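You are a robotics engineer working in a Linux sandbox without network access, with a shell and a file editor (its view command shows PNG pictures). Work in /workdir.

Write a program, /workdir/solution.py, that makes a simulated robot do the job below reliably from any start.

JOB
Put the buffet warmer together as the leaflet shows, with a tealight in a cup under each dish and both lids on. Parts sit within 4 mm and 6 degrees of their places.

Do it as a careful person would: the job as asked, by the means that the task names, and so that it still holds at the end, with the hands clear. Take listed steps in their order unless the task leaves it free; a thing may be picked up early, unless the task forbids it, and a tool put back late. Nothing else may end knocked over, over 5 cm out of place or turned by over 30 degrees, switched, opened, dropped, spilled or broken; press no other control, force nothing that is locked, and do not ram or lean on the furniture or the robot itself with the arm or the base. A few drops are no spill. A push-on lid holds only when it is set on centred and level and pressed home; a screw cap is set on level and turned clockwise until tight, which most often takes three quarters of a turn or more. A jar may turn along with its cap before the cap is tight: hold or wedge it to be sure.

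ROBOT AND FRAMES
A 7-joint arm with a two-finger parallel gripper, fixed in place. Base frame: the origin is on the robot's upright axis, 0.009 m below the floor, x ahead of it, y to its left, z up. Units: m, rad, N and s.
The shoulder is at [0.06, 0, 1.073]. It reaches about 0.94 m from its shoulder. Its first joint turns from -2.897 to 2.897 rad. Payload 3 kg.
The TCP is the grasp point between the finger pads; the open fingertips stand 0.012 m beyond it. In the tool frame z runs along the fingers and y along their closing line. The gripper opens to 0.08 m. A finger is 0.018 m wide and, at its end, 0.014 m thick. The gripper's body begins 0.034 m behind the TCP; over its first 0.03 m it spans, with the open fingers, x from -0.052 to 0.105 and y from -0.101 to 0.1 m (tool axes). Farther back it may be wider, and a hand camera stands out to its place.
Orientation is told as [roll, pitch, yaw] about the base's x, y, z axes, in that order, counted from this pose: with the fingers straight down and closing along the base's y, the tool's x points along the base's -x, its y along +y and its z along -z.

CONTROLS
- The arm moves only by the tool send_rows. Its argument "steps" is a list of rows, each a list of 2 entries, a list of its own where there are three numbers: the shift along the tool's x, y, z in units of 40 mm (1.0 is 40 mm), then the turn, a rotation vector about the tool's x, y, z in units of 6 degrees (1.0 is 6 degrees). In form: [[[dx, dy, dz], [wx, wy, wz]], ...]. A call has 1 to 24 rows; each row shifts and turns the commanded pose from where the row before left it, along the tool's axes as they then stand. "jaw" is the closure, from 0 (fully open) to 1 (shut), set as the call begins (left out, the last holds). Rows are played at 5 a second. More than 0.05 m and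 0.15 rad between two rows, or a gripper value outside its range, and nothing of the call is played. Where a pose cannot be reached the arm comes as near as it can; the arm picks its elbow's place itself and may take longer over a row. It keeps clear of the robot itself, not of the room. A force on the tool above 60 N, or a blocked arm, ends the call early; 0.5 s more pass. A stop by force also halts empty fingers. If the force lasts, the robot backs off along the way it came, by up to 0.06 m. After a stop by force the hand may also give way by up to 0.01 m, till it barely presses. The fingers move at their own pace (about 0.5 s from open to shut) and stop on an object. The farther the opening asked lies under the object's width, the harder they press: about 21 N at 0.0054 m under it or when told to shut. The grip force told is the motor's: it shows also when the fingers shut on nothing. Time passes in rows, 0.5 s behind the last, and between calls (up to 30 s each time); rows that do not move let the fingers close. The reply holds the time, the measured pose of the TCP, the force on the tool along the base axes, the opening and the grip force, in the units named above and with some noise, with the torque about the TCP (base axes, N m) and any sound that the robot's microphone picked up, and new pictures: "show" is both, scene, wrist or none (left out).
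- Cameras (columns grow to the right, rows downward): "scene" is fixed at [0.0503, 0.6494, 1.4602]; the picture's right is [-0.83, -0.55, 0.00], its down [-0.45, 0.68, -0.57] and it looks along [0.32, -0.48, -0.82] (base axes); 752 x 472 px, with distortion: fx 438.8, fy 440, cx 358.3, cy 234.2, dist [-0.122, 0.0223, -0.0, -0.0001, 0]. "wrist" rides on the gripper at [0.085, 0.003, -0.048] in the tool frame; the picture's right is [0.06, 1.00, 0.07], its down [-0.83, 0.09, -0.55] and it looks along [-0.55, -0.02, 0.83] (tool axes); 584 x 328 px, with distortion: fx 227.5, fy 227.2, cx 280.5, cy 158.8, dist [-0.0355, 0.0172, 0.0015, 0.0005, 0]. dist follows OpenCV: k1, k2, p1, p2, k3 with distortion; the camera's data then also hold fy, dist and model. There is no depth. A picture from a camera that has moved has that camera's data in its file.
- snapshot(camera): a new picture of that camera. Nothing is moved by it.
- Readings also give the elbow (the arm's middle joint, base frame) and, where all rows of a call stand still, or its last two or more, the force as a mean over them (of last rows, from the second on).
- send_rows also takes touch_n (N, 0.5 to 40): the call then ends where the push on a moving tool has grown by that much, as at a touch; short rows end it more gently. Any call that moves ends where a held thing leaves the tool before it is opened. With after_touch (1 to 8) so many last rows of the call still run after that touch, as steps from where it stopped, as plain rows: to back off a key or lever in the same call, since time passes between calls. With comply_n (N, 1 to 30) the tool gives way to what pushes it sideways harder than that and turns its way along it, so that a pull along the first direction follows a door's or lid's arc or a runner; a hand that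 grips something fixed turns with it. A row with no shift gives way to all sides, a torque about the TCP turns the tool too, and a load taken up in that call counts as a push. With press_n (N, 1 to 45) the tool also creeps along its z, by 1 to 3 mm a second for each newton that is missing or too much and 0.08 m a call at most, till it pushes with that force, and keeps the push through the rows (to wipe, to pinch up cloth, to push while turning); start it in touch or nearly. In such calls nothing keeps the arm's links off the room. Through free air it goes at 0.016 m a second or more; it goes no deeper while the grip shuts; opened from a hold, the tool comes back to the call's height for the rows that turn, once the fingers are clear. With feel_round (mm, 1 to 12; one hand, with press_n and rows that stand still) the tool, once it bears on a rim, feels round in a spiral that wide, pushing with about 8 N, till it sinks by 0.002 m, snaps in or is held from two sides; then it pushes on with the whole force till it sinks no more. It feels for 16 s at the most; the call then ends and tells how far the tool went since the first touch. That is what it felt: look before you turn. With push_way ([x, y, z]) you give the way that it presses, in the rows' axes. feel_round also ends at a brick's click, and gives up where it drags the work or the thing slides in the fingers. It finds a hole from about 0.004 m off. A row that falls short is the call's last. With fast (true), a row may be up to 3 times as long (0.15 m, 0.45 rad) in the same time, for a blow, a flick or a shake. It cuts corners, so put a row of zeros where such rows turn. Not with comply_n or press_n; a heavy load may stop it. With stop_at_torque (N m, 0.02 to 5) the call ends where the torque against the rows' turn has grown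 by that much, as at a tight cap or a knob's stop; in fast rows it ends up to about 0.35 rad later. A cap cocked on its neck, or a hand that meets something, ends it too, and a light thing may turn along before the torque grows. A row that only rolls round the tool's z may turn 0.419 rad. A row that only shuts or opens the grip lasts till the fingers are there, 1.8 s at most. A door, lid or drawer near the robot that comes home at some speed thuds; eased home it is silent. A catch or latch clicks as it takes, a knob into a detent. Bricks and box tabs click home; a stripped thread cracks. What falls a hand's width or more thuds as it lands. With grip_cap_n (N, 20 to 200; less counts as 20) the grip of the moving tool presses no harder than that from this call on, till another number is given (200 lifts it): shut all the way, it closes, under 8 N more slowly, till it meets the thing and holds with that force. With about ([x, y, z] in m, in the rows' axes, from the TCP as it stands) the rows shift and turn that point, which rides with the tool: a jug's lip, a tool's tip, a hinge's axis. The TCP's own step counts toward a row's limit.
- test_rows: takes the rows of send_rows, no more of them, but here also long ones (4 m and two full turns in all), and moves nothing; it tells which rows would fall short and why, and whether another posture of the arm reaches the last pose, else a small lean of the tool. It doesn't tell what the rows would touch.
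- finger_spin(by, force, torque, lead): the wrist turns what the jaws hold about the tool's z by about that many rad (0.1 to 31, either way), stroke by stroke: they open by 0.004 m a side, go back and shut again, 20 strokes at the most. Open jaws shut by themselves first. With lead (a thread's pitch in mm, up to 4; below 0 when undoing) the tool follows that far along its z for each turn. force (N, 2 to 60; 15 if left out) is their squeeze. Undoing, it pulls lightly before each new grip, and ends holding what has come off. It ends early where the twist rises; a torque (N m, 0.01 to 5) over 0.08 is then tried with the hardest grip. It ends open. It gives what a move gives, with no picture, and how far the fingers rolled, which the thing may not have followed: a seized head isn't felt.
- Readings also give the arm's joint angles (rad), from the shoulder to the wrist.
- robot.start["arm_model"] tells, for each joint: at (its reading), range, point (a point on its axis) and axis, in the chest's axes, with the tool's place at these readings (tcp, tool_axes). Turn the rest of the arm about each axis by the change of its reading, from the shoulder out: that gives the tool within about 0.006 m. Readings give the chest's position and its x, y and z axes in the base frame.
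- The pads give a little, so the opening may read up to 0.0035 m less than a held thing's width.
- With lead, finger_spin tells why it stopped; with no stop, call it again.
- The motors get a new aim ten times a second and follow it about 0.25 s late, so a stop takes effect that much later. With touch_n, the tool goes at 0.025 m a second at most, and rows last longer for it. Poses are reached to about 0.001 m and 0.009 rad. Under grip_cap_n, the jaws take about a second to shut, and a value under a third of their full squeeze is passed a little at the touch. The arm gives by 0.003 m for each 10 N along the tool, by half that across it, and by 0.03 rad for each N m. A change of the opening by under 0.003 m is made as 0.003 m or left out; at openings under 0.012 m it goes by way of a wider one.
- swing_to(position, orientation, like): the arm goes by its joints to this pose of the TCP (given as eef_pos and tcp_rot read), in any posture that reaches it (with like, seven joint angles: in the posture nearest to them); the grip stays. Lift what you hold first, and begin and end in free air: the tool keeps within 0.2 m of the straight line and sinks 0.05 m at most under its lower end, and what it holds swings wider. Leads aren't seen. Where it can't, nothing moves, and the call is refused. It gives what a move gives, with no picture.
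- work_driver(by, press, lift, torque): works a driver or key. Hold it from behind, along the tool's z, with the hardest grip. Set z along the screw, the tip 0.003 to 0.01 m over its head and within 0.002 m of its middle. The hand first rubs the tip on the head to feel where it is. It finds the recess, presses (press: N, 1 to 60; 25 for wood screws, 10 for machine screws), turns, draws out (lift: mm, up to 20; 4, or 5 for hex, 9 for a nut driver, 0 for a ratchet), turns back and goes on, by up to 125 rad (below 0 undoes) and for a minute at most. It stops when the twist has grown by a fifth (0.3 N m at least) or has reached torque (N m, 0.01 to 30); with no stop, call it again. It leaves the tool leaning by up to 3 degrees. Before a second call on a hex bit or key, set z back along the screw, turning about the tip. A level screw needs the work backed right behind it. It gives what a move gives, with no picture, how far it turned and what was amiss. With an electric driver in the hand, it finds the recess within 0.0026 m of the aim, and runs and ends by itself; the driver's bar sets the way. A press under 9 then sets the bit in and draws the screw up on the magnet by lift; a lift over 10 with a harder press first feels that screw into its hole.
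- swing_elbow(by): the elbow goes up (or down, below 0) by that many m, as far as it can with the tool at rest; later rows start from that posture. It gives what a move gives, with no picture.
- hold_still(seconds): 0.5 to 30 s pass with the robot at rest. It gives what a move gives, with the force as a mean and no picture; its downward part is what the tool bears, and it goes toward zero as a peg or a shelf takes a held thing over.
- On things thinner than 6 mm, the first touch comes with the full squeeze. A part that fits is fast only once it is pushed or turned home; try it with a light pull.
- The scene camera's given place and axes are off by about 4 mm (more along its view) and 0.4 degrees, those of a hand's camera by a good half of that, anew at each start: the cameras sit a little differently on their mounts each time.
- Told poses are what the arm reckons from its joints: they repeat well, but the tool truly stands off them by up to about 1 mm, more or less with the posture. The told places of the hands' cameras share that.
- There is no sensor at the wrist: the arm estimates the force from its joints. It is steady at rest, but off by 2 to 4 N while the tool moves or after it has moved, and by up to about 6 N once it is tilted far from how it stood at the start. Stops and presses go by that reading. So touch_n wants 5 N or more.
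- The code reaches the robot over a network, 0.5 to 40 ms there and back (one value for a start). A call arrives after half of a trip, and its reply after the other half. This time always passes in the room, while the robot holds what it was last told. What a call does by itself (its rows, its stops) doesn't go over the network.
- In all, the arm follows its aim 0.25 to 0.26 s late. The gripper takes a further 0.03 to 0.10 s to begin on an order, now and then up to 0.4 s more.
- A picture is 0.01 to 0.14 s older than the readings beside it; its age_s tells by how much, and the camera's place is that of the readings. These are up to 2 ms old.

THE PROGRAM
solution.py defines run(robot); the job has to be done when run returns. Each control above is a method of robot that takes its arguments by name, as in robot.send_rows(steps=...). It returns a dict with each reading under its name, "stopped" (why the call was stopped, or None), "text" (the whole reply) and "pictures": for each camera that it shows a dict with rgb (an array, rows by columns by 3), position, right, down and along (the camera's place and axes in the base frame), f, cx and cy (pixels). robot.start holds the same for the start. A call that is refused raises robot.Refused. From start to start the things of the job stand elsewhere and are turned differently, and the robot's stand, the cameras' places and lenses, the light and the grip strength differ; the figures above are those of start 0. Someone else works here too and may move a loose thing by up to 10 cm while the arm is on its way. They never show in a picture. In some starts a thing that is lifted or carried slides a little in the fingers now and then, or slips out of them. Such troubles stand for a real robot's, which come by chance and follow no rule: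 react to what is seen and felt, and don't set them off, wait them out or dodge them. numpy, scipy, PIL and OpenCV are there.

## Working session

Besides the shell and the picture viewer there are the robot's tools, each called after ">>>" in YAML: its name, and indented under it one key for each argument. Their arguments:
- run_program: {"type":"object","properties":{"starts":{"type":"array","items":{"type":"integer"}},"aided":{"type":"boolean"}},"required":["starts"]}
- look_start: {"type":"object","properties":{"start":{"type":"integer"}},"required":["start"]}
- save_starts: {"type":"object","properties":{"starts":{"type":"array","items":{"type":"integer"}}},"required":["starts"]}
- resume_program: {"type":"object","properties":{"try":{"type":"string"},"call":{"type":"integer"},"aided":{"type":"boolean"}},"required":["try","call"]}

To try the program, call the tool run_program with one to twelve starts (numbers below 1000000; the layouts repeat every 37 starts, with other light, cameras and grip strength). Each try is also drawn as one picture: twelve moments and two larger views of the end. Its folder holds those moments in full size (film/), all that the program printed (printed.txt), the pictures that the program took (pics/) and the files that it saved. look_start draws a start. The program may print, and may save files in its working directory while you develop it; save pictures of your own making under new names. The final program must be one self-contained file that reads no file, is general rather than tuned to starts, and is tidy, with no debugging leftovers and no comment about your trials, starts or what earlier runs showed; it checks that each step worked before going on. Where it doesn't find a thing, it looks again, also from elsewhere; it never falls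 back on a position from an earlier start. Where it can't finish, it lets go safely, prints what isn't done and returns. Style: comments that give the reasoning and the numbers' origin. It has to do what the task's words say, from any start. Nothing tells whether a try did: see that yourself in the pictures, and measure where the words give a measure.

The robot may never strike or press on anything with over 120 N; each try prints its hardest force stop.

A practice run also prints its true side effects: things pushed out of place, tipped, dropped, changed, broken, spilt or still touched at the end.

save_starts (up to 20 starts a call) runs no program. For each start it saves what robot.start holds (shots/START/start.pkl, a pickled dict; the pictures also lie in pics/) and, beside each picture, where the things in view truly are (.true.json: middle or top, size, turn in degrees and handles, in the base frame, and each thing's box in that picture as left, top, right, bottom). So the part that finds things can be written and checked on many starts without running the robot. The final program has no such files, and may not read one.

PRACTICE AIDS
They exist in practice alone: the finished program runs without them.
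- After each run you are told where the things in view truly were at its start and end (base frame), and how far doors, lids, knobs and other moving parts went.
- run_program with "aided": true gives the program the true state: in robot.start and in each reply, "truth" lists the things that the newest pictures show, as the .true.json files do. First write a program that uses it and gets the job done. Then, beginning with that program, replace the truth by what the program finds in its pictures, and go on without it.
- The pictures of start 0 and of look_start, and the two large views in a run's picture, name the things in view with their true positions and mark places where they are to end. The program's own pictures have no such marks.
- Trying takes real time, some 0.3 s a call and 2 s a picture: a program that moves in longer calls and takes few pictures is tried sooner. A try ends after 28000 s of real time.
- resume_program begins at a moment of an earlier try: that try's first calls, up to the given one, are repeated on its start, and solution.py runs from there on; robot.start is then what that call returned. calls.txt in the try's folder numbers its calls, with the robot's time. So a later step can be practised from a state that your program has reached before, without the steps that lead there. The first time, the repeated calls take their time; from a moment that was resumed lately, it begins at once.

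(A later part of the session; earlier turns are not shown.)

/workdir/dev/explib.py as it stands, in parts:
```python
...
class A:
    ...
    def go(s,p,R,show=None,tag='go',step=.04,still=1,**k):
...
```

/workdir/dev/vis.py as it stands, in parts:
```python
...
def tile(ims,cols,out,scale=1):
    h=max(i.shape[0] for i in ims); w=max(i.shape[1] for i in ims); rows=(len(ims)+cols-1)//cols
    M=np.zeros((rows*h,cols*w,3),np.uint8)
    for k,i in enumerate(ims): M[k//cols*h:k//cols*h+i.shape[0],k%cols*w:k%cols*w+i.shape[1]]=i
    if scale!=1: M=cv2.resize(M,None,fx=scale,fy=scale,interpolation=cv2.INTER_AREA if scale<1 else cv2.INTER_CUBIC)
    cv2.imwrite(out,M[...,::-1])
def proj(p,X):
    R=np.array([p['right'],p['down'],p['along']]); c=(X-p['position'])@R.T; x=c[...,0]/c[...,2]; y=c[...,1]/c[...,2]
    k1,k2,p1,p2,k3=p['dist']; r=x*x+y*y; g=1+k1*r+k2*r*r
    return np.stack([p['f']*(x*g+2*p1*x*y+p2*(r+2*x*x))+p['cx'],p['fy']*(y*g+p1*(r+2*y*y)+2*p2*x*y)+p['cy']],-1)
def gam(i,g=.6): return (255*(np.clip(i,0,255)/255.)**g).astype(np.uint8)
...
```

View /workdir/view/a.png

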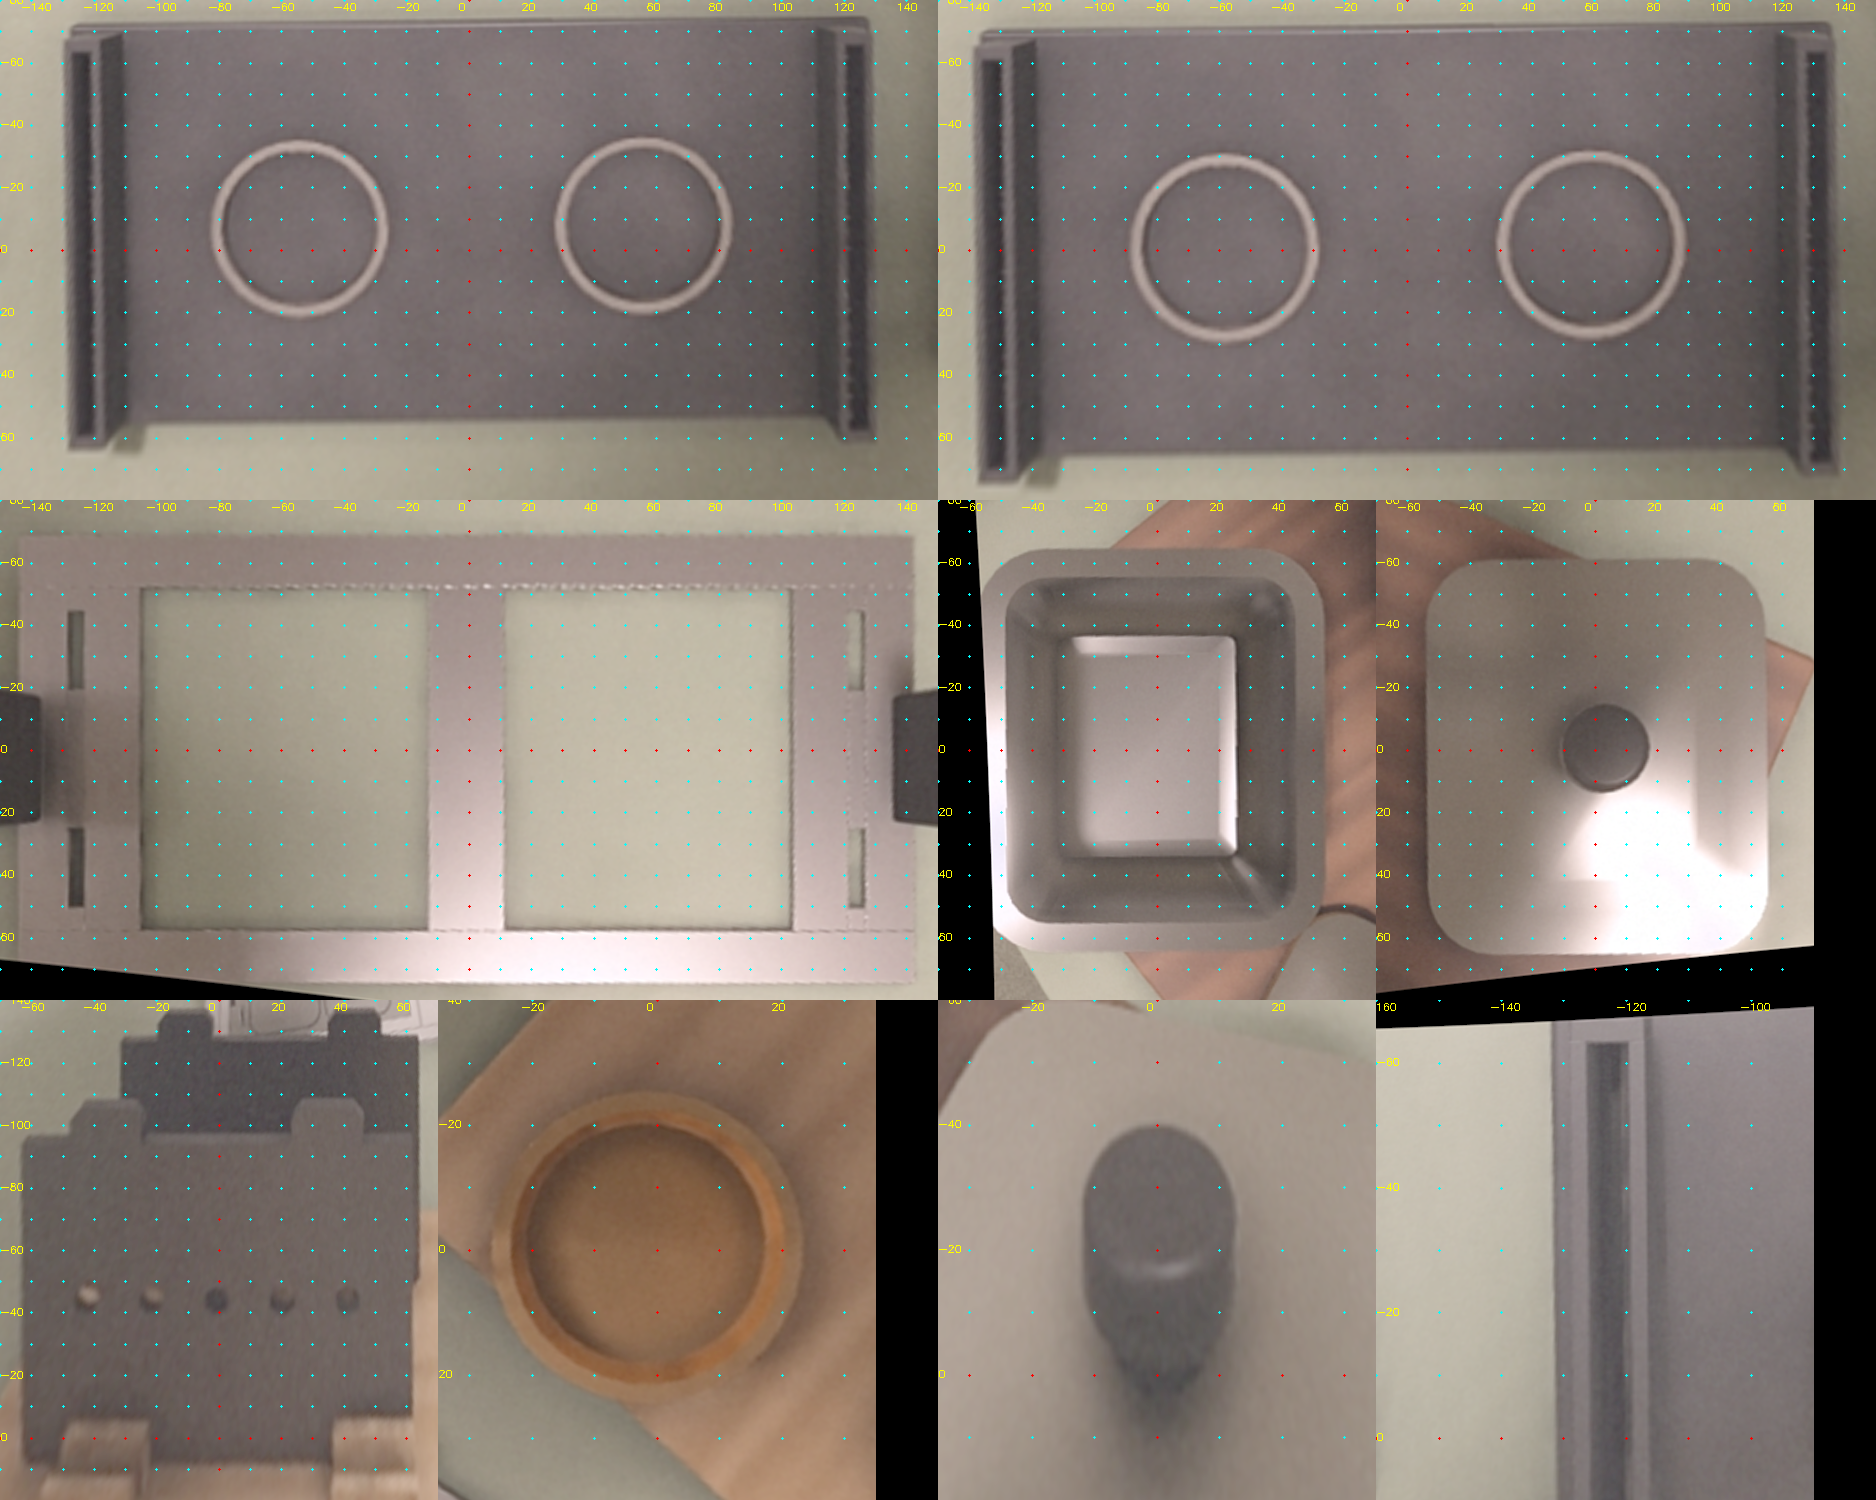

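```bash
cd /workdir/dev; cat > src/00_head.py <<'E'
"""Put the buffet warmer together in the order that its leaflet shows.

The base stays where it stands. Onto it go the two burner cups, the tealights,
the side panels, the top frame, the dishes and the lids.

The fits leave about a millimetre of play, so every part is located by fitting a
model of its edges to pictures of the hand camera, whose mounting is calibrated
on the base first. A part is looked at again just before it is gripped, in the
hand just before it is set down, and once more after it has been let go.
"""
import cv2
import numpy as np
from scipy import ndimage
from scipy.spatial import ConvexHull
from scipy.spatial.transform import Rotation

MM = 0.001
X, Y, Z = np.eye(3)


# ---------------------------------------------------------------- geometry

def unit(v):
    v = np.asarray(v, float)
    return v / (np.linalg.norm(v, axis=-1, keepdims=True) + 1e-12)


def norm(v):
    return np.linalg.norm(v, axis=-1)


def turn(rotvec):
    return Rotation.from_rotvec(rotvec).as_matrix()


def rotvec(matrix):
    return Rotation.from_matrix(matrix).as_rotvec()


def wrap(angle, period=2 * np.pi):
    return (angle + period / 2) % period - period / 2


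def bearing(v):
    return float(np.arctan2(v[1], v[0]))


def heading(angle):
    return np.array([np.cos(angle), np.sin(angle), 0.0])


class Pose:
    """A rigid placement: `pose @ pose` chains, `pose @ points` maps points."""

    def __init__(self, p=(0, 0, 0), R=np.eye(3)):
        self.p = np.array(p, float)
        self.R = np.array(R, float)

    def __matmul__(self, other):
        if isinstance(other, Pose):
            return Pose(self.p + self.R @ other.p, self.R @ other.R)
        return np.asarray(other, float) @ self.R.T + self.p

    def inv(self):
        return Pose(-self.p @ self.R, self.R.T)

    def shifted(self, by):
        return Pose(self.p + by, self.R)

    def turned(self, by, about=None):
        about = self.p if about is None else about
        R = turn(by)
        return Pose(about + R @ (self.p - about), R @ self.R)

    def toward(self, other, share):
        return Pose(self.p + share * (other.p - self.p),
                    turn(share * rotvec(other.R @ self.R.T)) @ self.R)

    @property
    def yaw(self):
        return bearing(self.R[:, 0])

    @property
    def tilt(self):
        return float(np.arccos(np.clip(self.R[2, 2], -1, 1)))


def upright(p, yaw=0.0):
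    return Pose(p, turn(yaw * Z))


E
cat > src/10_shapes.py <<'E'
# ------------------------------------------------------------------- parts
BASE_HALF = [135, 68, 6]
RING = [57, 25.5, 29, 9]
CHANNEL = [122, 6, 65.5, 27]
MOUTH = [3.2, 61.5]
FRAME_HALF = [140, 70, 2]
OPENING = [57, 45, 53.5]
SLOT = [122, 34, 2.5, 12.5]
HANDLE = [136, 4, 20, 30]
PANEL = [60, 1.5, 98, 3]
TAB = [34, 11, 109, 4]
HOLE = [20, 48, 3.5]
FLANGE = [54, 62.5, 20, 50]
BOWL = [45, 53.5, 11]
BOWL_FOOT = [40, 48.5, 7]
LID = [52, 60.5, 18, 6]
KNOB = [11, 22, 33, 2]
CUP = [24, 21.5, 16, 24]
LIGHT = [19, 20]


def rounded(half_x, half_y, radius=0.0, at=(0, 0), facets=6):
    """Counter-clockwise outline of a rectangle with rounded corners, or a circle."""
    points = []
    for k, (sx, sy) in enumerate(((1, 1), (-1, 1), (-1, -1), (1, -1))):
        for a in (k + np.linspace(0, 1, facets + 1)) * np.pi / 2:
            points.append((sx * (half_x - radius) + radius * np.cos(a),
                           sy * (half_y - radius) + radius * np.sin(a)))
    points = np.array(points) + at
    return points[norm(points - np.roll(points, 1, 0)) > 1e-6]


def circle(radius, at=(0, 0), facets=8):
    """The corners lie a little outside, so that the facets' middles are on the circle."""
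    radius = radius / np.cos(np.pi / 4 / facets)
    return rounded(radius, radius, radius, at, facets)


def at_height(outline, z):
    return np.column_stack([outline, np.full(len(outline), float(z))])

COUNTS={}
class Shape:
    """A part's visible edges, its convex solids (what it hides) and its skin (what can be hit).

    An edge sample holds its place, its direction, the normals of the two faces that meet
    there, and `shade`: +1 or -1 where the first face is known to be lighter or darker than
    what lies beyond the edge. `rim_only` samples count only where they are a silhouette.
    """

    def __init__(self, name, period):
        self.name = name
        self.period = period        # the part looks the same after this turn; 0 if it is round
        self.edges = np.zeros((0, 14))
        self.planes = np.zeros((0, 4))
        self.first_plane = []
        self.skin = np.zeros((0, 3))
        self.k=0

    def line(self, a, b, face, side, shade=0, rim_only=False, pitch=5.0):
        a, b = np.asarray(a, float), np.asarray(b, float)
        count = max(1, int(round(norm(b - a) / pitch)))
        self.k+=1; count=COUNTS.setdefault((self.name,self.k),count)
        points = a + (np.arange(count)[:, None] + 0.5) / count * (b - a)
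        rest = np.r_[unit(b - a), face, side, shade, rim_only]
        self.edges = np.vstack([self.edges, np.hstack([points * MM, np.tile(rest, (count, 1))])])
        self.skin = np.vstack([self.skin, points * MM])

    def loop(self, corners, face=Z, hole=False, **style):
        for a, b in zip(corners, np.roll(corners, -1, 0)):
            side = unit(np.cross(b - a, face))
            self.line(a, b, face, -side if hole else side, **style)

    def wall(self, rings, shade=0):
        """The silhouettes of a body that runs through these outlines, from its foot up."""
        rings = np.array(rings)
        ahead = np.roll(rings, -1, 1)
        faces = unit(np.cross((ahead - rings)[:-1], np.diff(rings, axis=0)))
        axis = unit(rings[-1].mean(0) - rings[0].mean(0))
        caps = np.tile(axis, (1, rings.shape[1], 1))
        bands = np.concatenate([-caps, faces, caps])
        for i in range(len(rings)):
            for j in range(rings.shape[1]):
                self.line(rings[i, j], ahead[i, j], bands[i + 1, j], bands[i, j], shade, True)
                if i:
                    self.line(rings[i - 1, j], rings[i, j], faces[i - 1, j], faces[i - 1, j - 1],
                              shade, True)

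    def solid(self, *rings):
        planes = ConvexHull(np.vstack(rings) * MM).equations
        self.first_plane.append(len(self.planes))
        self.planes = np.vstack([self.planes, np.unique(planes.round(6), axis=0)])

    def prism(self, outline, foot, top):
        rings = [at_height(outline, foot), at_height(outline, top)]
        self.solid(*rings)
        return rings


def base_shape():
    shape = Shape("base", np.pi)
    shape.wall(shape.prism(rounded(*BASE_HALF[:2]), 0, BASE_HALF[2]))
    for end in (-1, 1):
        at = (end * RING[0], 0)
        shape.loop(at_height(circle(RING[1], at), RING[3]), hole=True, shade=1)
        shape.loop(at_height(circle(RING[2], at), RING[3]), shade=1)
        at = (end * CHANNEL[0], 0)
        _, top = shape.prism(rounded(*CHANNEL[1:3], at=at), BASE_HALF[2], CHANNEL[3])
        shape.loop(top)
        shape.loop(at_height(rounded(*MOUTH, at=at), CHANNEL[3]), hole=True, shade=1)
    return shape


def frame_shape():
    shape = Shape("frame", np.pi)
    hx, hy, top = FRAME_HALF
    shape.loop(at_height(rounded(hx, hy), top))
    shape.prism(rounded(OPENING[0] - OPENING[1], hy), 0, top)
    inner = OPENING[0] + OPENING[1]
    for end in (-1, 1):
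        shape.loop(at_height(rounded(*OPENING[1:], at=(end * OPENING[0], 0)), top), hole=True)
        shape.prism(rounded((hx - inner) / 2, hy, at=(end * (hx + inner) / 2, 0)), 0, top)
        shape.prism(rounded(hx, (hy - OPENING[2]) / 2, at=(0, end * (hy + OPENING[2]) / 2)), 0, top)
        for side in (-1, 1):
            slot = rounded(*SLOT[2:], at=(end * SLOT[0], side * SLOT[1]))
            shape.loop(at_height(slot, top), hole=True)
        shape.wall(shape.prism(rounded(*HANDLE[1:3], at=(end * HANDLE[0], 0)), top, HANDLE[3]), -1)
    return shape


def panel_shape():
    shape = Shape("panel", np.pi)
    half, thick, top, cut = PANEL
    mid, tab, tip, bevel = TAB

    def faces(outline):
        return [np.array([(x, y, z) for x, z in outline], float) for y in (thick, -thick)]

    def tab_at(x):
        return [(x + tab, top), (x + tab, tip - bevel), (x + tab - bevel, tip),
                (x - tab + bevel, tip), (x - tab, tip - bevel), (x - tab, top)]

    body = [(-half, top), (-half, cut), (cut - half, 0), (half - cut, 0), (half, cut), (half, top)]
    shape.wall(faces(body + tab_at(mid) + tab_at(-mid)), -1)
    for outline in (body, tab_at(mid), tab_at(-mid)):
        shape.solid(*faces(outline))
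    grid = np.mgrid[-half:half:13j, 0:1, 0:top:11j].reshape(3, -1).T
    shape.skin = np.vstack([shape.skin, grid * MM])
    return shape


def dish_shape():
    shape = Shape("dish", np.pi)
    top = FLANGE[3]
    shape.loop(shape.prism(rounded(*FLANGE[:3]), top - 1, top)[1])
    foot, mouth = at_height(rounded(*BOWL_FOOT), 0), at_height(rounded(*BOWL), top)
    shape.loop(mouth, hole=True)
    shape.solid(foot, mouth)
    shape.loop(foot[::-1], face=-Z, rim_only=True)
    return shape


def lid_shape():
    shape = Shape("lid", np.pi)
    shape.loop(shape.prism(rounded(*LID[:3]), LID[3] - 1, LID[3])[1])
    radius, foot, top, bevel = KNOB
    rings = [at_height(circle(r, facets=5), z) for r, z in
             ((radius - bevel, foot), (radius, foot + bevel), (radius, top - bevel), (radius - bevel, top))]
    shape.wall(rings, -1)
    shape.solid(*rings)
    return shape


def cup_shape():
    shape = Shape("cup", 0)
    foot, rim = at_height(circle(CUP[3]), 0), at_height(circle(CUP[0]), CUP[2])
    shape.solid(foot, rim)
    shape.wall([foot, rim])
    shape.loop(rim)
    shape.loop(at_height(circle(CUP[1]), CUP[2]), hole=True)
    return shape


def tealight_shape():
    shape = Shape("tealight", 0)
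    foot, top = shape.prism(circle(LIGHT[0]), 0, LIGHT[1])
    shape.wall([foot, top])
    shape.loop(top, shade=1)
    return shape


def all_shapes():
    return {s.name: s for s in (base_shape(), frame_shape(), panel_shape(), dish_shape(),
                                lid_shape(), cup_shape(), tealight_shape())}


SHAPES = all_shapes()


class Part:
    """One thing in the room: its shape, its size relative to that shape and its pose."""

    def __init__(self, name, pose, scale=1.0):
        self.name = name
        self.shape = SHAPES[name]
        self.pose = pose
        self.scale = scale

    def at(self, *local_mm):
        return self.pose @ (np.array(local_mm) * MM * self.scale)

    def skin(self):
        return self.pose @ (self.shape.skin * self.scale)

    def blocks(self, starts, ends, margin):
        """Which of these stretches of sight pass through the part, grown by the margin?"""
        into = self.pose.inv()
        normals, offsets = self.shape.planes[:, :3], self.shape.planes[:, 3] * self.scale - margin
        outside = (into @ starts) @ normals.T + offsets
        rate = ((ends - starts) @ into.R.T) @ normals.T
        rate[np.abs(rate) < 1e-9] = 1e-9
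        cross = -outside / rate
        enter = np.maximum.reduceat(np.where(rate < 0, cross, 0), self.shape.first_plane, axis=1)
        leave = np.minimum.reduceat(np.where(rate > 0, cross, 1), self.shape.first_plane, axis=1)
        return (np.minimum(leave, 1) > np.maximum(enter, 0)).any(1)


E
cat > src/20_vision.py <<'E'
# ------------------------------------------------------------------ seeing

# Lightness and two colour differences. The steel frame is often as light as the table,
# so colour counts for more than it would in plain RGB.
OPPONENT = np.array([[0.33, 0.34, 0.33], [1.0, -1.0, 0.0], [0.3, 0.3, -0.6]], np.float32)


class Mount:
    """How a camera truly sits against its told pose, in the camera's own axes."""

    def __init__(self, doubt_m, doubt_rad):
        self.error = np.zeros(6)
        self.doubt = np.repeat([doubt_m, doubt_rad], 3)


class View:
    """A picture with its camera. `hiders` are what rode with the hand when it was taken."""

    def __init__(self, picture, mount, hiders=()):
        self.rgb = np.asarray(picture["rgb"], np.uint8)
        self.image = cv2.GaussianBlur(self.rgb.astype(np.float32) @ OPPONENT.T, (0, 0), 0.6)
        axes = np.column_stack([picture["right"], picture["down"], picture["along"]])
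        self.told = Pose(picture["position"], Rotation.from_matrix(axes).as_matrix())
        self.focal = np.array([picture["f"], picture.get("fy", picture["f"])])
        self.centre = np.array([picture["cx"], picture["cy"]]) + PIX
        self.dist = np.array(picture.get("dist", np.zeros(5)), float)
        self.size = np.array(self.rgb.shape[1::-1])
        self.mount = mount
        self.hiders = list(hiders)
        self.offset = np.zeros(3)

    @property
    def pose(self):
        return (self.told @ Pose(self.mount.error[:3], turn(self.mount.error[3:]))).shifted(self.offset)

    def project(self, points):
        """Pixels of these points; far outside the picture for what the lens cannot see."""
        local = self.pose.inv() @ points
        depth = np.maximum(local[..., 2], 1e-4)
        x, y = local[..., 0] / depth, local[..., 1] / depth
        r2 = x * x + y * y
        k1, k2, p1, p2, k3 = self.dist
        gain = 1 + r2 * (k1 + r2 * (k2 + r2 * k3))
        bent = np.stack([x * gain + 2 * p1 * x * y + p2 * (r2 + 2 * x * x),
                         y * gain + 2 * p2 * x * y + p1 * (r2 + 2 * y * y)], -1)
        # Well beyond the picture's corners the distortion formula folds back.
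        bent[r2 > 1.5 * np.sum((self.size / 2 / self.focal) ** 2)] = -9
        return bent * self.focal + self.centre

    def inside(self, pixels, border=2):
        return ((pixels >= border) & (pixels <= self.size - 1 - border)).all(-1)

    def sample(self, pixels, image=None, mode=cv2.INTER_LINEAR):
        image = self.image if image is None else image
        return cv2.remap(image, pixels.astype(np.float32), None, mode, borderMode=cv2.BORDER_REPLICATE)

PIX=0.0

class Sighting:
    """The edge samples of one part that one view shows, and the edges found beside them."""

    def __init__(self, part, view, others):
        self.part, self.view = part, view
        edges, R, eye = part.shape.edges, part.pose.R, view.pose.p
        points = part.pose @ (edges[:, :3] * part.scale)
        face, side = edges[:, 6:9] @ R.T, edges[:, 9:12] @ R.T
        face_seen = np.sum(face * (eye - points), 1) > 0
        side_seen = np.sum(side * (eye - points), 1) > 0
        keep = np.where(edges[:, 13] > 0, face_seen != side_seen, face_seen)
        self.facing = int(keep.sum())
        keep = np.flatnonzero(keep & view.inside(view.project(points), 4))
        keep = keep[~part.blocks(points[keep], eye, -0.2 * MM)]
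        for other in list(others) + view.hiders:
            if other is not part and len(keep):
                keep = keep[~other.blocks(points[keep], eye, 1.5 * MM)]
        self.index = keep
        self.shade = edges[keep, 12].copy()
        # Beyond a silhouette lies the way of both normals; beyond a crease, that of the side.
        self.outward = edges[keep, 9:12] + edges[keep, 6:9] * (face_seen != side_seen)[keep, None]
        rays = unit(points[keep] - eye)
        self.on_dark = np.zeros(len(keep), bool)
        for other in others:
            if other is not part and other.name in ("panel", "base") and len(keep):
                self.on_dark |= other.blocks(points[keep], points[keep] + 0.4 * rays, 1.5 * MM)
        self.on_dark &= self.shade < 0
        self.shade[self.on_dark] = 0

    def points(self):
        return self.part.pose @ (self.part.shape.edges[self.index, :3] * self.part.scale)

    def match(self, reach):
        """Look up to `reach` pixels to each side of every sample for the edge that it stands for."""
        view, points, R = self.view, self.points(), self.part.pose.R
        pixels = view.project(points)
        along = view.project(points + 1e-4 * self.part.shape.edges[self.index, 3:6] @ R.T) - pixels
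        # An edge that points at the camera is crowded into few pixels and counts for less.
        self.worth = np.clip(norm(along) * 50 / 4, 0.05, 1)
        along = unit(along)
        across = along[:, ::-1] * (1, -1)
        outward = view.project(points + 1e-4 * self.outward @ R.T) - pixels
        across *= np.where(np.sum(across * outward, 1) < 0, -1, 1)[:, None]
        steps = np.arange(-reach - 1, reach + 1.01, 0.5)
        line = pixels[:, None] + steps[:, None] * across[:, None]
        profile = sum(view.sample(line + k * along[:, None], mode=cv2.INTER_CUBIC) for k in (-1.3, 0, 1.3)) / 3
        slope = profile[:, 2:] - profile[:, :-2]
        strength = norm(slope) / (profile[..., 0].mean(1, keepdims=True) + 30)
        strength[slope[..., 0] * self.shade[:, None] > 0] = 0
        left, mid, right = strength[:, :-2], strength[:, 1:-1], strength[:, 2:]
        steps = steps[2:-2]
        merit = np.sqrt(np.minimum(mid, 0.1)) * np.exp(-0.5 * (steps / (0.8 * reach)) ** 2)
        merit[(mid < left) | (mid <= right)] = 0
        best = np.arange(len(mid)), merit.argmax(1)
        a, b, c = left[best], mid[best], right[best]
        self.miss = steps[best[1]] + 0.25 * np.clip((c - a) / (2 * b - a - c + 1e-9), -1, 1)
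        self.strength = np.where(merit[best] > 0, b, 0)
        self.across = across
        self.found = pixels + self.miss[:, None] * across
        # Grain makes slopes of about 0.01 a pixel; true edges reach 0.03 and more.
        self.sure = np.clip((self.strength - 0.008) / 0.022, 0, 1)

    def residuals(self):
        """Pixels by which each sample misses its edge, and their change with its place."""
        points = self.points()
        pixels = self.view.project(points[:, None] + 1e-5 * np.vstack([np.zeros(3), np.eye(3)]))
        miss = np.sum((pixels - self.found[:, None]) * self.across[:, None], -1)
        return points, miss[:, 0], (miss[:, 1:] - miss[:, :1]) / 1e-5


def sight(parts, views, others):
    found = [Sighting(part, view, others) for part in parts for view in views]
    return [s for s in found if len(s.index) >= 6]


def fit(parts, views, others, doubt, reaches=(6, 4, 2.5, 1.5), calibrate=False):
    """Move the parts so that their edges lie on those in the views (Gauss-Newton).

    `doubt` holds how far each of the six coordinates (shift and turn in base axes) may be
    off at the outset. With `calibrate`, the parts' common size and the camera's mounting
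    are fitted along with them.
    """
    before = [part.pose for part in parts]
    count = 6 * len(parts)
    mount = views[0].mount
    stiffness = np.r_[np.resize(doubt, count), 0.05, mount.doubt] ** -2.0
    size = count + 7 if calibrate else count
    for k, reach in enumerate(reaches):
        if k % 2 == 0:
            sightings = sight(parts, views, others)
        for s in sightings:
            s.match(reach)
        for _ in range(2):
            drift = [np.r_[a.pose.p - b.p, rotvec(a.pose.R @ b.R.T)] for a, b in zip(parts, before)]
            normal = np.diag(stiffness)
            pull = stiffness * np.r_[np.ravel(drift), 0, mount.error]
            for s in sightings:
                points, miss, slope = s.residuals()
                arm, eye = points - s.part.pose.p, s.view.pose
                jacobian = np.hstack([slope, np.cross(arm, slope), np.sum(slope * arm, 1, keepdims=True),
                                      -slope @ eye.R, -np.cross(points - eye.p, slope) @ eye.R])
                # Edges are found to about half a pixel; strays fade out by the square.
                weight = s.sure * s.worth / (1 + (miss / (0.4 * reach)) ** 2) ** 2 / 0.5 ** 2
                where = np.r_[6 * parts.index(s.part) + np.arange(6), count + np.arange(7)]
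                normal[np.ix_(where, where)] += jacobian.T @ (jacobian * weight[:, None])
                pull[where] += jacobian.T @ (weight * miss)
            step = -np.linalg.solve(normal[:size, :size], pull[:size])
            for part, move in zip(parts, step[:count].reshape(-1, 6)):
                part.pose = part.pose.turned(move[3:]).shifted(move[:3])
            if calibrate:
                mount.error += step[count + 1:]
                for part in parts:
                    part.scale *= 1 + step[count]
    return np.sqrt(np.diag(np.linalg.inv(normal[:size, :size])))


def support(part, views, others):
    """The share of the part's visible edges that the views confirm, and how many there are."""
    hits = total = 0.0
    for s in sight([part], views, others):
        s.match(2.5)
        worth = s.worth * np.where(s.on_dark, 0.3, 1)
        hits += np.sum(worth * s.sure * (np.abs(s.miss) < 0.9))
        total += np.sum(worth)
    return hits / (total + 3), total


E
cat > lib.py <<'E'
import glob,types,sys,os
S=types.ModuleType('S'); sys.modules['S']=S
D=os.path.dirname(os.path.abspath(__file__))
for f in sorted(glob.glob(D+'/src/*.py')): exec(compile(open(f).read(),f,'exec'),S.__dict__)
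from S import *
from vis import tile,gam,rect,tool
import pickle,json
def draw(view,parts,others=None,k=2,g=.7,match=True,crop=None):
    im=cv2.resize(gam(view.rgb,g),None,fx=k,fy=k,interpolation=cv2.INTER_CUBIC)
    P=[]
    for s in sight(parts,[view],parts if others is None else others):
        px=view.project(s.points()); s.match(2.5); P.append(px)
        for p,m,u in zip(px,s.miss,s.sure):
            col=(0,255,0) if abs(m)<.4 and u>.3 else (255,255,0) if abs(m)<.9 and u>.3 else (255,0,0) if u>.3 else (0,100,255)
            cv2.circle(im,tuple(np.round(((p+.5)*k-.5)*16).astype(int)),14,col,-1,cv2.LINE_AA,4)
    if crop and P:
        c=(np.vstack(P).mean(0)*k).astype(int); x=np.clip(c[0]-crop[0]//2,0,im.shape[1]-crop[0]); y=np.clip(c[1]-crop[1]//2,0,im.shape[0]-crop[1]); im=im[y:y+crop[1],x:x+crop[0]]
    return im
NAMES={'warmer base':'base','top frame':'frame','side panel':'panel','burner cup':'cup','tealight':'tealight','small steel dish':'dish','small steel lid':'lid'}
def truth_parts(T):
    sc=[t['size'][0]/.28 for t in T if t['name']=='top frame'][0]
    return [Part(NAMES[t['name']],upright([*t['centre'][:2],t['foot_top_z'][0]],np.radians(t['yaw'])),sc) for t in T if t['name'] in NAMES]
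def truth_of(s):
    T=json.load(open(f'{D}/../shots/{s}/pics/000_scene.true.json'))['things']
    for t in json.load(open(f'{D}/../shots/{s}/pics/000_wrist.true.json'))['things']:
        if not any(t['centre']==u['centre'] for u in T): T.append(t)
    return T
np.set_printoptions(suppress=True,linewidth=200,precision=4)
E
cat > t1.py <<'E'
from lib import *
import time
L=pickle.load(open('../runs/005_start9/log.pkl','rb'))
for pix in (0,-.5):
    S.PIX=pix
    parts=truth_parts(L[0][1]['truth']); P0=[p.pose for p in parts]
    m=Mount(.003,.005); V=[View(o['pictures']['wrist'],m) for t,o in L[7:50]]
    t=time.time(); sd=fit(parts,V,parts,[.003,.003,.003,.002,.002,.02],(8,6,4,3,2,1.5,1.5),True); print(time.time()-t)
    print(m.error*1000,parts[0].scale,sd[-7:]*1000)
    for p,q in zip(parts,P0): print(p.name,(p.pose.p-q.p)*1000,np.degrees(rotvec(p.pose.R@q.R.T)),support(p,V,parts))
tile([draw(V[i-7],parts,k=1.7) for i in (7,17,27,34,41,45)],2,'../view/a.png')
E
python3 t1.py
```

```text
2.8847339153289795
[ 0.7975  0.3726  4.5736 -4.1653  0.7359 -2.4242] 0.9681138938018788 [0.0591 0.0139 0.0236 0.03   0.0642 0.0498 0.0435]
base [0.6574 1.143  0.3862] [ 0.0059  0.0703 -0.4757] (np.float64(0.587560725449339), np.float64(8433.33557969943))
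frame [-0.4014 -0.2146  0.9833] [0.0303 0.0032 0.1625] (np.float64(0.813067295146477), np.float64(6097.205060774156))
panel [-0.0236  0.3782 -0.174 ] [0.0144 0.0233 0.1643] (np.float64(0.7460493904728304), np.float64(1010.7122518467171))
cup [-0.1608  0.6803 -0.2417] [0.1081 0.1813 2.6168] (np.float64(0.8373205265952787), np.float64(1654.1192372895007))
tealight [ 0.3032 -0.0733  3.6007] [ 0.11    0.0029 -0.0765] (np.float64(0.7934088822442562), np.float64(283.0880641829784))
dish [-0.2569  0.1248  0.0232] [-0.0017  0.052  -0.1103] (np.float64(0.7331600819722345), np.float64(2089.586009523521))
lid [-0.5375 -0.2837  3.2407] [-0.0198  0.1197 -0.2882] (np.float64(0.7740973859328008), np.float64(1218.0506619343093))
panel [ 0.0093  0.0417 -0.3362] [ 0.0035 -0.0448 -0.0477] (np.float64(0.8244806410626891), np.float64(902.0436213186493))
cup [ 0.2415  2.2739 -1.2522] [0.0742 0.0072 0.1039] (np.float64(0.4861755105589868), np.float64(868.8664114212208))
tealight [-0.2409  0.1795  3.5474] [0.0058 0.2128 0.0276] (np.float64(0.7881368440689461), np.float64(1112.4642261033))
dish [-0.858   0.0827  0.0987] [-0.1005  0.0479  0.3904] (np.float64(0.6545043109371981), np.float64(2196.5091223818768))
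lid [-0.5075  0.2507  3.2201] [ 0.0294  0.0135 -0.1701] (np.float64(0.7407343358543279), np.float64(905.4213338855037))
2.7073147296905518
[ 0.6773  0.2814  4.5825 -2.85   -0.292  -2.2928] 0.9680837411639925 [0.0586 0.0138 0.0233 0.03   0.0637 0.0492 0.0433]
base [0.5869 1.0741 0.3683] [ 0.0705 -0.0067 -0.4603] (np.float64(0.5833867790252695), np.float64(8432.261075371047))
frame [-0.3842 -0.2121  1.0176] [ 0.0356 -0.0014  0.1581] (np.float64(0.8088153572757797), np.float64(6099.794288796809))
panel [-0.0502  0.4293 -0.1521] [0.0473 0.0381 0.1895] (np.float64(0.7453953324128882), np.float64(1010.8032194147802))
cup [-0.1803  0.6608 -0.228 ] [0.1043 0.1766 2.3411] (np.float64(0.8335365578326375), np.float64(1654.1895829303178))
tealight [ 0.2494 -0.0552  3.6597] [ 0.1163  0.0086 -0.0366] (np.float64(0.8083950502379771), np.float64(279.1084514435522))
dish [-0.2559  0.1119  0.0083] [-0.0152  0.0114 -0.1136] (np.float64(0.7315733562791734), np.float64(2088.562290520617))
lid [-0.5434 -0.282   3.2181] [-0.0261  0.0639 -0.3161] (np.float64(0.767954825309234), np.float64(1218.068660502715))
panel [-0.0279  0.0562 -0.3413] [ 0.0032 -0.0217 -0.0218] (np.float64(0.8249002005000211), np.float64(902.1944941753005))
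cup [-0.4812  0.2877 -0.4435] [ 0.0269  0.0476 -0.047 ] (np.float64(0.7895612768446918), np.float64(850.3435491528346))
tealight [-0.2778  0.1665  3.5852] [ 0.0142  0.22   -0.6562] (np.float64(0.7944987691554046), np.float64(1111.5057209923036))
dish [-0.8742  0.0213  0.0686] [-0.152   0.0454  0.3152] (np.float64(0.6481757198961201), np.float64(2195.540851371577))
lid [-0.5595  0.2302  3.2394] [ 0.0367  0.0273 -0.1572] (np.float64(0.737484563727588), np.float64(904.5832292395096))
```

View /workdir/view/a.png

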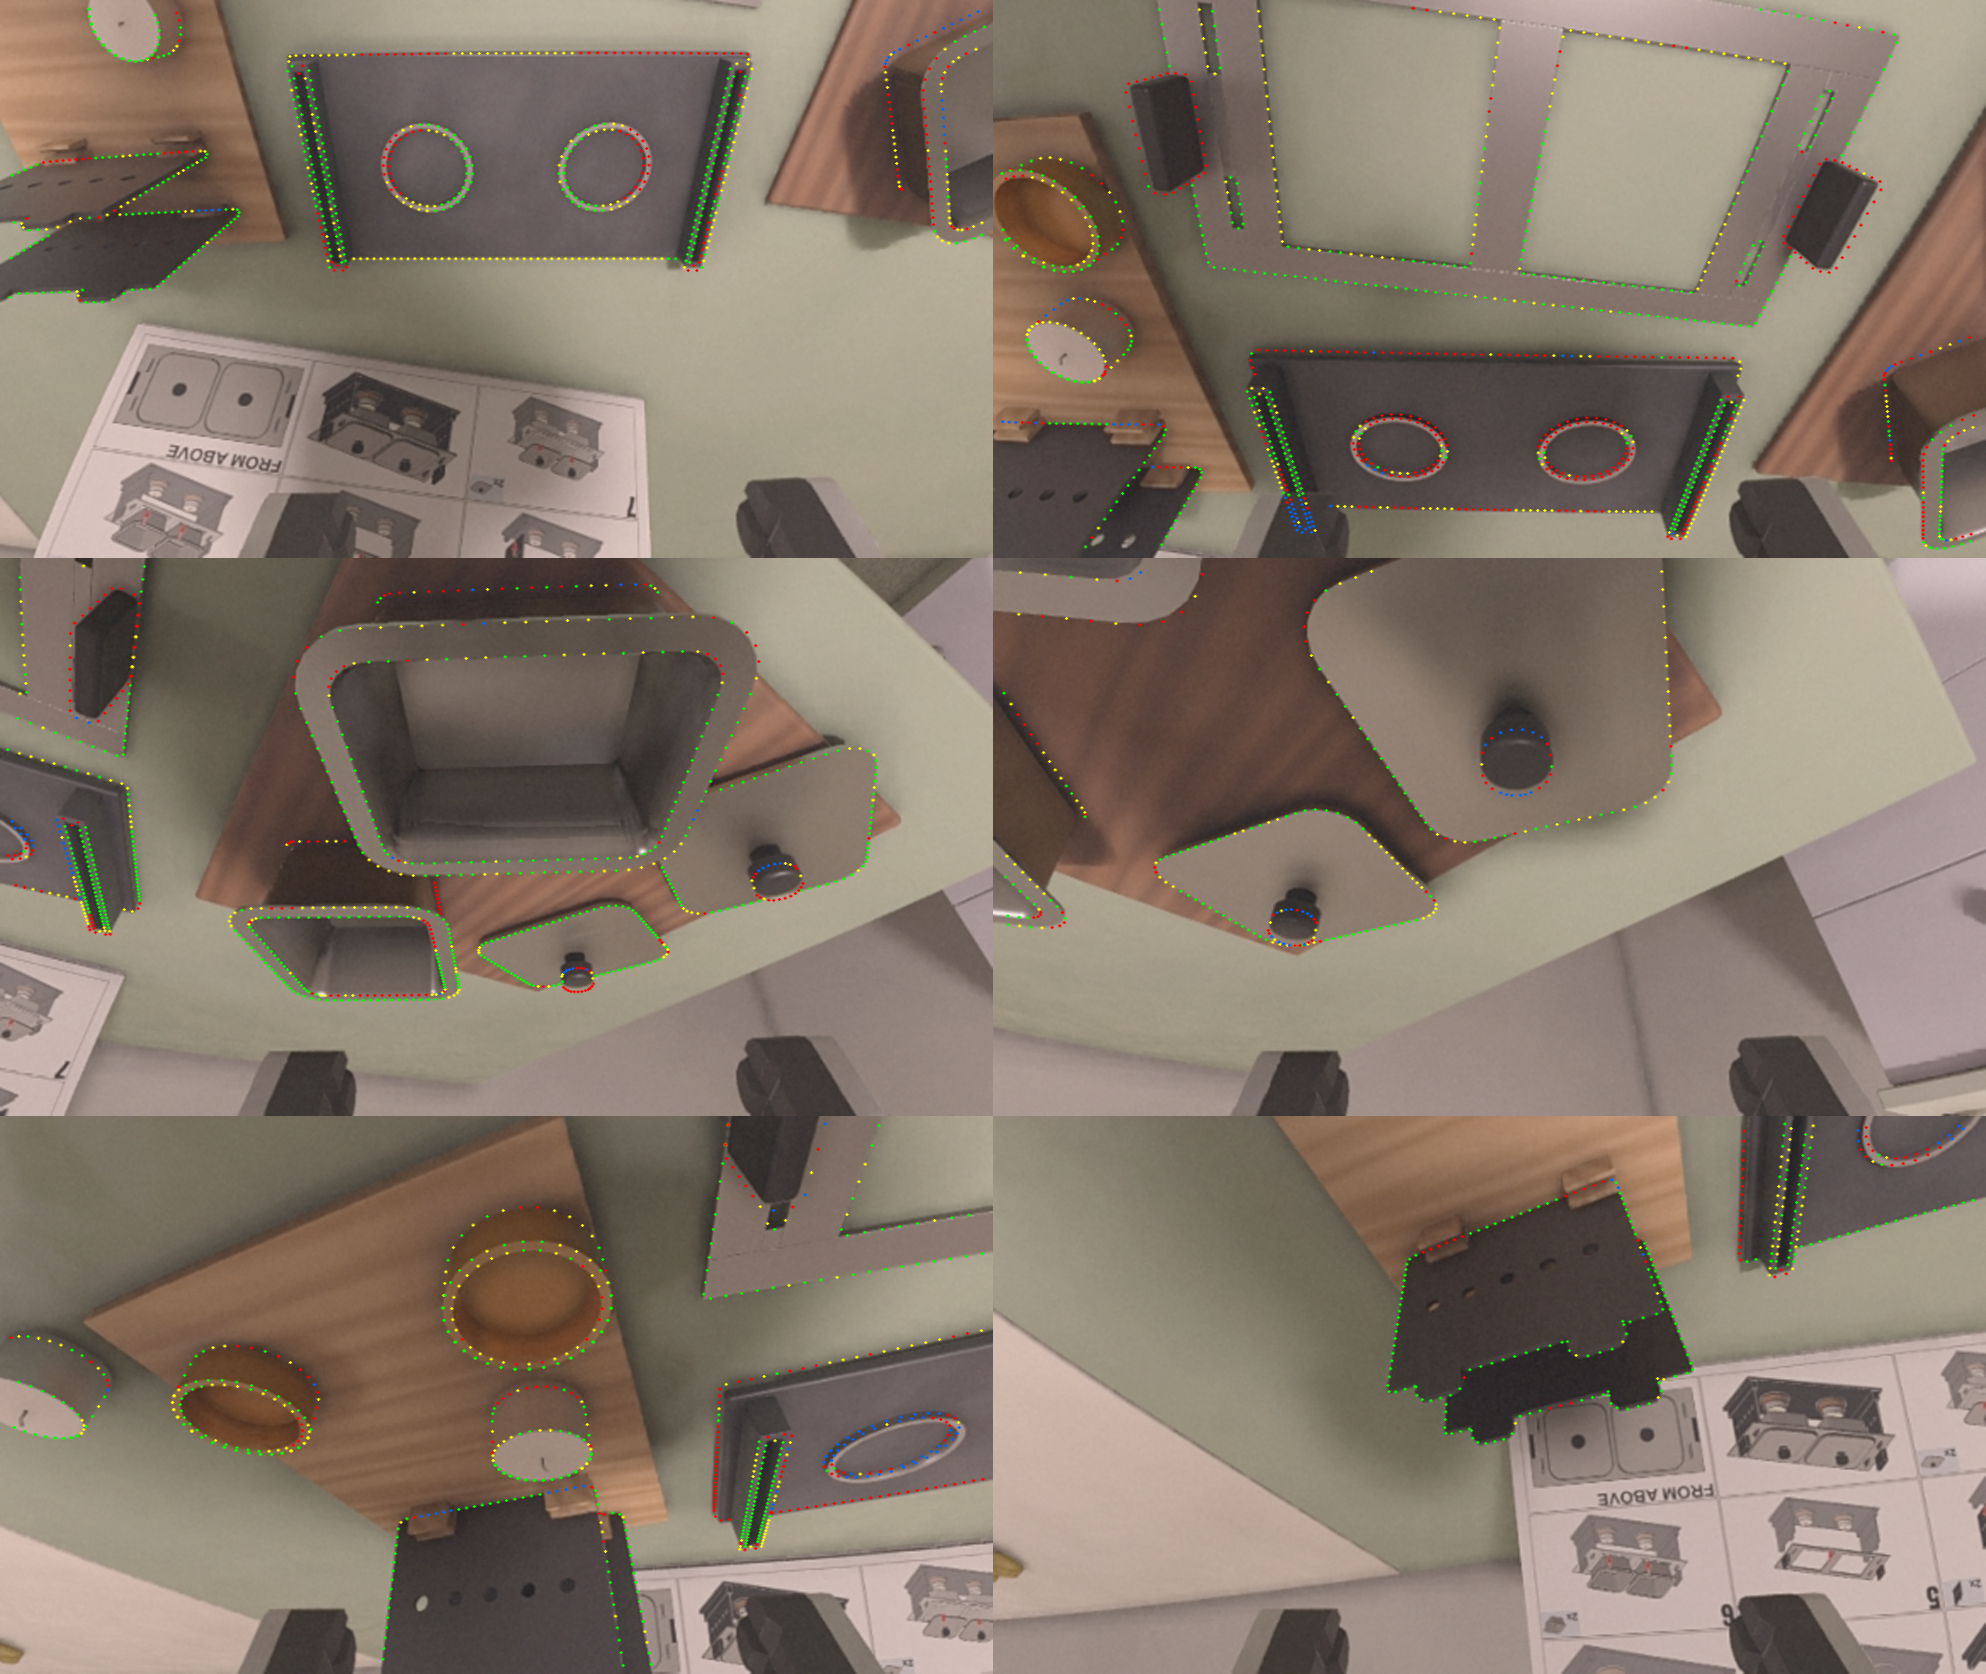

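```bash
cd /workdir/dev; cat > src/40_arm.py <<'E'
# --------------------------------------------------------------------- arm

DOWN = np.diag([-1.0, 1.0, -1.0])       # the tool's axes at roll, pitch and yaw 0
ROW_SHIFT, ROW_TURN, ROWS_PER_CALL = 0.04, np.radians(6), 24
STILL = [[0, 0, 0], [0, 0, 0]]
FULL_OPENING = 0.08


class Setback(Exception):
    """A step did not go as planned; it may be tried again."""


def hand_pose(p, yaw, lean=0.0, roll=0.0):
    """The hand with its camera looking along `yaw`; `lean` points the fingers that way too."""
    return Pose(p, turn(yaw * Z) @ turn(roll * X) @ turn(-lean * Y) @ DOWN)


def split_turn(R):
    """The yaw of an upright hand and the shortest tilt (a rotation vector) from it to R."""
    axis = np.cross(-Z, R[:, 2])
    tilt = unit(axis) * np.arctan2(norm(axis), -R[2, 2])
    return bearing(-(turn(-tilt) @ R)[:, 0]), tilt


class Arm:
    """Moves the tool along straight lines and keeps the latest readings."""

    def __init__(self, robot):
        self.robot = robot
        model = robot.start["arm_model"]
        point, axis = np.array(model["point"]), unit(model["axis"])
        self.limits = np.array(model["range"])
        self.shoulder = point[1] + robot.start["chest position"]
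        upper, fore, hand = point[3] - point[1], point[5] - point[3], model["tcp"] - point[5]
        self.links = norm(upper), norm(fore)
        self.cranks = np.arccos(unit(upper) @ axis[2]), np.arccos(unit(fore) @ axis[4])
        self.wrist = hand @ axis[6], norm(np.cross(hand, axis[6]))
        self.take(robot.start)

    def take(self, reply):
        self.reply = reply
        self.pose = Pose(reply["eef_pos"], Rotation.from_euler("xyz", reply["tcp_rot"]).as_matrix() @ DOWN)
        self.force = np.array(reply["contact_force"], float)
        self.opening = reply["gripper_width"]
        self.joints = np.array(reply["joint angles"], float)

    def posture(self, pose, spare=0.004):
        """Joint angles for a pose with the elbow straight up, or None if it is out of easy reach."""
        (upper, fore), z = self.links, pose.R[:, 2]
        forearm = unit((pose.p - self.shoulder) * (1, 1, 0))
        # The wrist is cranked toward the forearm, whose direction in turn depends on the wrist.
        for _ in range(12):
            crank = unit(forearm - z * (forearm @ z))
            wrist = pose.p - self.wrist[0] * z - self.wrist[1] * crank - self.shoulder
            span, out = norm(wrist), heading(bearing(wrist))
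            bend = np.arccos(np.clip((span ** 2 - upper ** 2 - fore ** 2) / (2 * upper * fore), -1, 1))
            q2 = (np.arccos(wrist[2] / span) - self.cranks[0]
                  - np.arctan2(fore * np.sin(bend), upper + fore * np.cos(bend)))
            q4 = bend + sum(self.cranks)
            forearm = out * np.sin(q2 + q4) + Z * np.cos(q2 + q4)
        hinge, level = unit(np.cross(forearm, z)), np.cross(Z, out)
        q5 = np.arctan2(np.cross(level, hinge) @ forearm, level @ hinge)
        q7 = np.arctan2(np.cross(hinge, pose.R[:, 1]) @ z, hinge @ pose.R[:, 1])
        middle = self.limits[6].mean()
        q = np.array([bearing(wrist), q2, 0, q4, q5, np.arccos(forearm @ z), middle + wrap(q7 - middle)])
        # Joints 5 and 7 line up where joint 6 is 0; near there the wrist flips over.
        easy = span < upper + fore - spare and q[5] > 0.25 and abs(q5) < 1.1
        within = (q > self.limits[:, 0] + 0.08).all() and (q < self.limits[:, 1] - 0.08).all()
        return q if easy and within else None

    def spin(self, pose):
        """The hand's yaw, counted so that the last joint need not pass its stop."""
        middle = bearing(pose.p - self.shoulder) - self.limits[6].mean()
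        return middle + wrap(split_turn(pose.R)[0] - middle)

    def between(self, a, b, stride=0.04, twist=0.12):
        """Poses from a (left out) to b, at most a stride and a twist apart."""
        yaws = self.spin(a), self.spin(b)
        tilts = split_turn(a.R)[1], split_turn(b.R)[1]
        swing = np.hypot(yaws[1] - yaws[0], norm(tilts[1] - tilts[0]))
        count = int(np.ceil(max(norm(b.p - a.p) / stride, swing / twist, 1e-6)))
        return [Pose(a.p + s * (b.p - a.p),
                     turn(tilts[0] + s * (tilts[1] - tilts[0]))
                     @ turn((yaws[0] + s * (yaws[1] - yaws[0])) * Z) @ DOWN)
                for s in np.arange(1, count + 1) / count]

    def play(self, poses, rest=1, show=None, **options):
        """Run through these poses, one a row. Returns why the arm stopped early, or None."""
        rows = []
        for a, b in zip([self.pose] + poses, poses):
            step = a.inv() @ b
            rows.append([(step.p / ROW_SHIFT).tolist(), (rotvec(step.R) / ROW_TURN).tolist()])
        rows += [STILL] * rest
        while rows:
            steps, rows = rows[:ROWS_PER_CALL], rows[ROWS_PER_CALL:]
            if show and not rows:
                options["show"] = show
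            self.take(self.robot.send_rows(steps=steps, **options))
            if self.reply["stopped"]:
                break
        return self.reply["stopped"]

    def move(self, *goals, stride=0.04, twist=0.12, **options):
        poses = []
        for a, b in zip((self.pose,) + goals, goals):
            poses += self.between(a, b, stride, twist)
        return self.play(poses, **options)

    def grip(self, opening, rest=3, **options):
        self.play([], rest, jaw=float(np.clip(1 - opening / FULL_OPENING, 0, 1)), **options)


E
cat > build.sh <<'E'
#!/bin/bash
# usage: build.sh [extra files]
cd /workdir/dev; cat src/*.py "$@" > ../solution.py; python3 -m py_compile ../solution.py && wc -l ../solution.py
E
chmod +x build.sh
cat > x_survey.py <<'E'
import pickle
def run(robot):
    arm=Arm(robot); log=[('start',robot.start)]
    T=robot.start['truth']; b=[t for t in T if t['name']=='warmer base'][0]
    c=np.array([*b['centre'][:2],b['foot_top_z'][0]]); az=bearing(c-arm.shoulder)
    a=az+wrap(np.radians(b['yaw']+90)-az,np.pi); u=heading(a); v=heading(a+np.pi/2)
    w=robot.start['pictures']['wrist']; cam=arm.pose.inv()@np.array(w['position'])
    for du,dv,h,yaw,lean,roll in ((-.05,.48,.33,-1.2,0,0),(-.03,.15,.25,-1.57,0,0),(-.27,.33,.33,0,0,0),(-.27,0,.33,0,0,0),(-.17,0,.17,0,.3,0),(-.27,-.3,.33,0,0,0),(-.03,-.45,.33,1.57,0,0),(-.03,-.15,.25,1.57,0,0),(-.12,-.13,.23,1.57,0,-.35),(.07,0,.25,3.0,0,0)):
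        g=hand_pose((0,0,0),a+yaw,lean,roll); g=g.shifted(c+du*u+dv*v+h*Z-g@cam)
        for k in range(12):
            if arm.posture(g,.01) is not None or lean or roll: break
            g=g.shifted(-.02*heading(bearing(g.p-arm.shoulder)))
        st=arm.move(g,rest=2,show='wrist'); log.append(('survey',arm.reply))
        print(k,st,((arm.pose.p-g.p)*1000).round(1),arm.joints,None if arm.posture(g) is None else arm.posture(g).round(2))
    arm.grip(0.02,show='wrist'); log.append(('jaw',arm.reply))
    pickle.dump(log,open('log.pkl','wb'))
    def rel(): d=p0.inv()@arm.pose; return (d.p*1000).round(1).tolist(),(rotvec(d.R)*1000).round(0).tolist()
    for row in ([[0,.3/40,0],[0,0,0]],[[0,-.3/40,0],[0,0,0]],[[1/40,0,0],[0,0,0]],[[0,0,0],[0,0,.03]],[[0,0,0],[0,0,-.03]],[[0,0,0],[.03,0,0]]):
        if robot.start['pictures']['wrist']['f']>212: break
        p0=arm.pose; print(row)
        for i in range(6): arm.take(robot.send_rows(steps=[row])); print('   ',rel())
E
./build.sh x_survey.py
```

```text
636 ../solution.py
```

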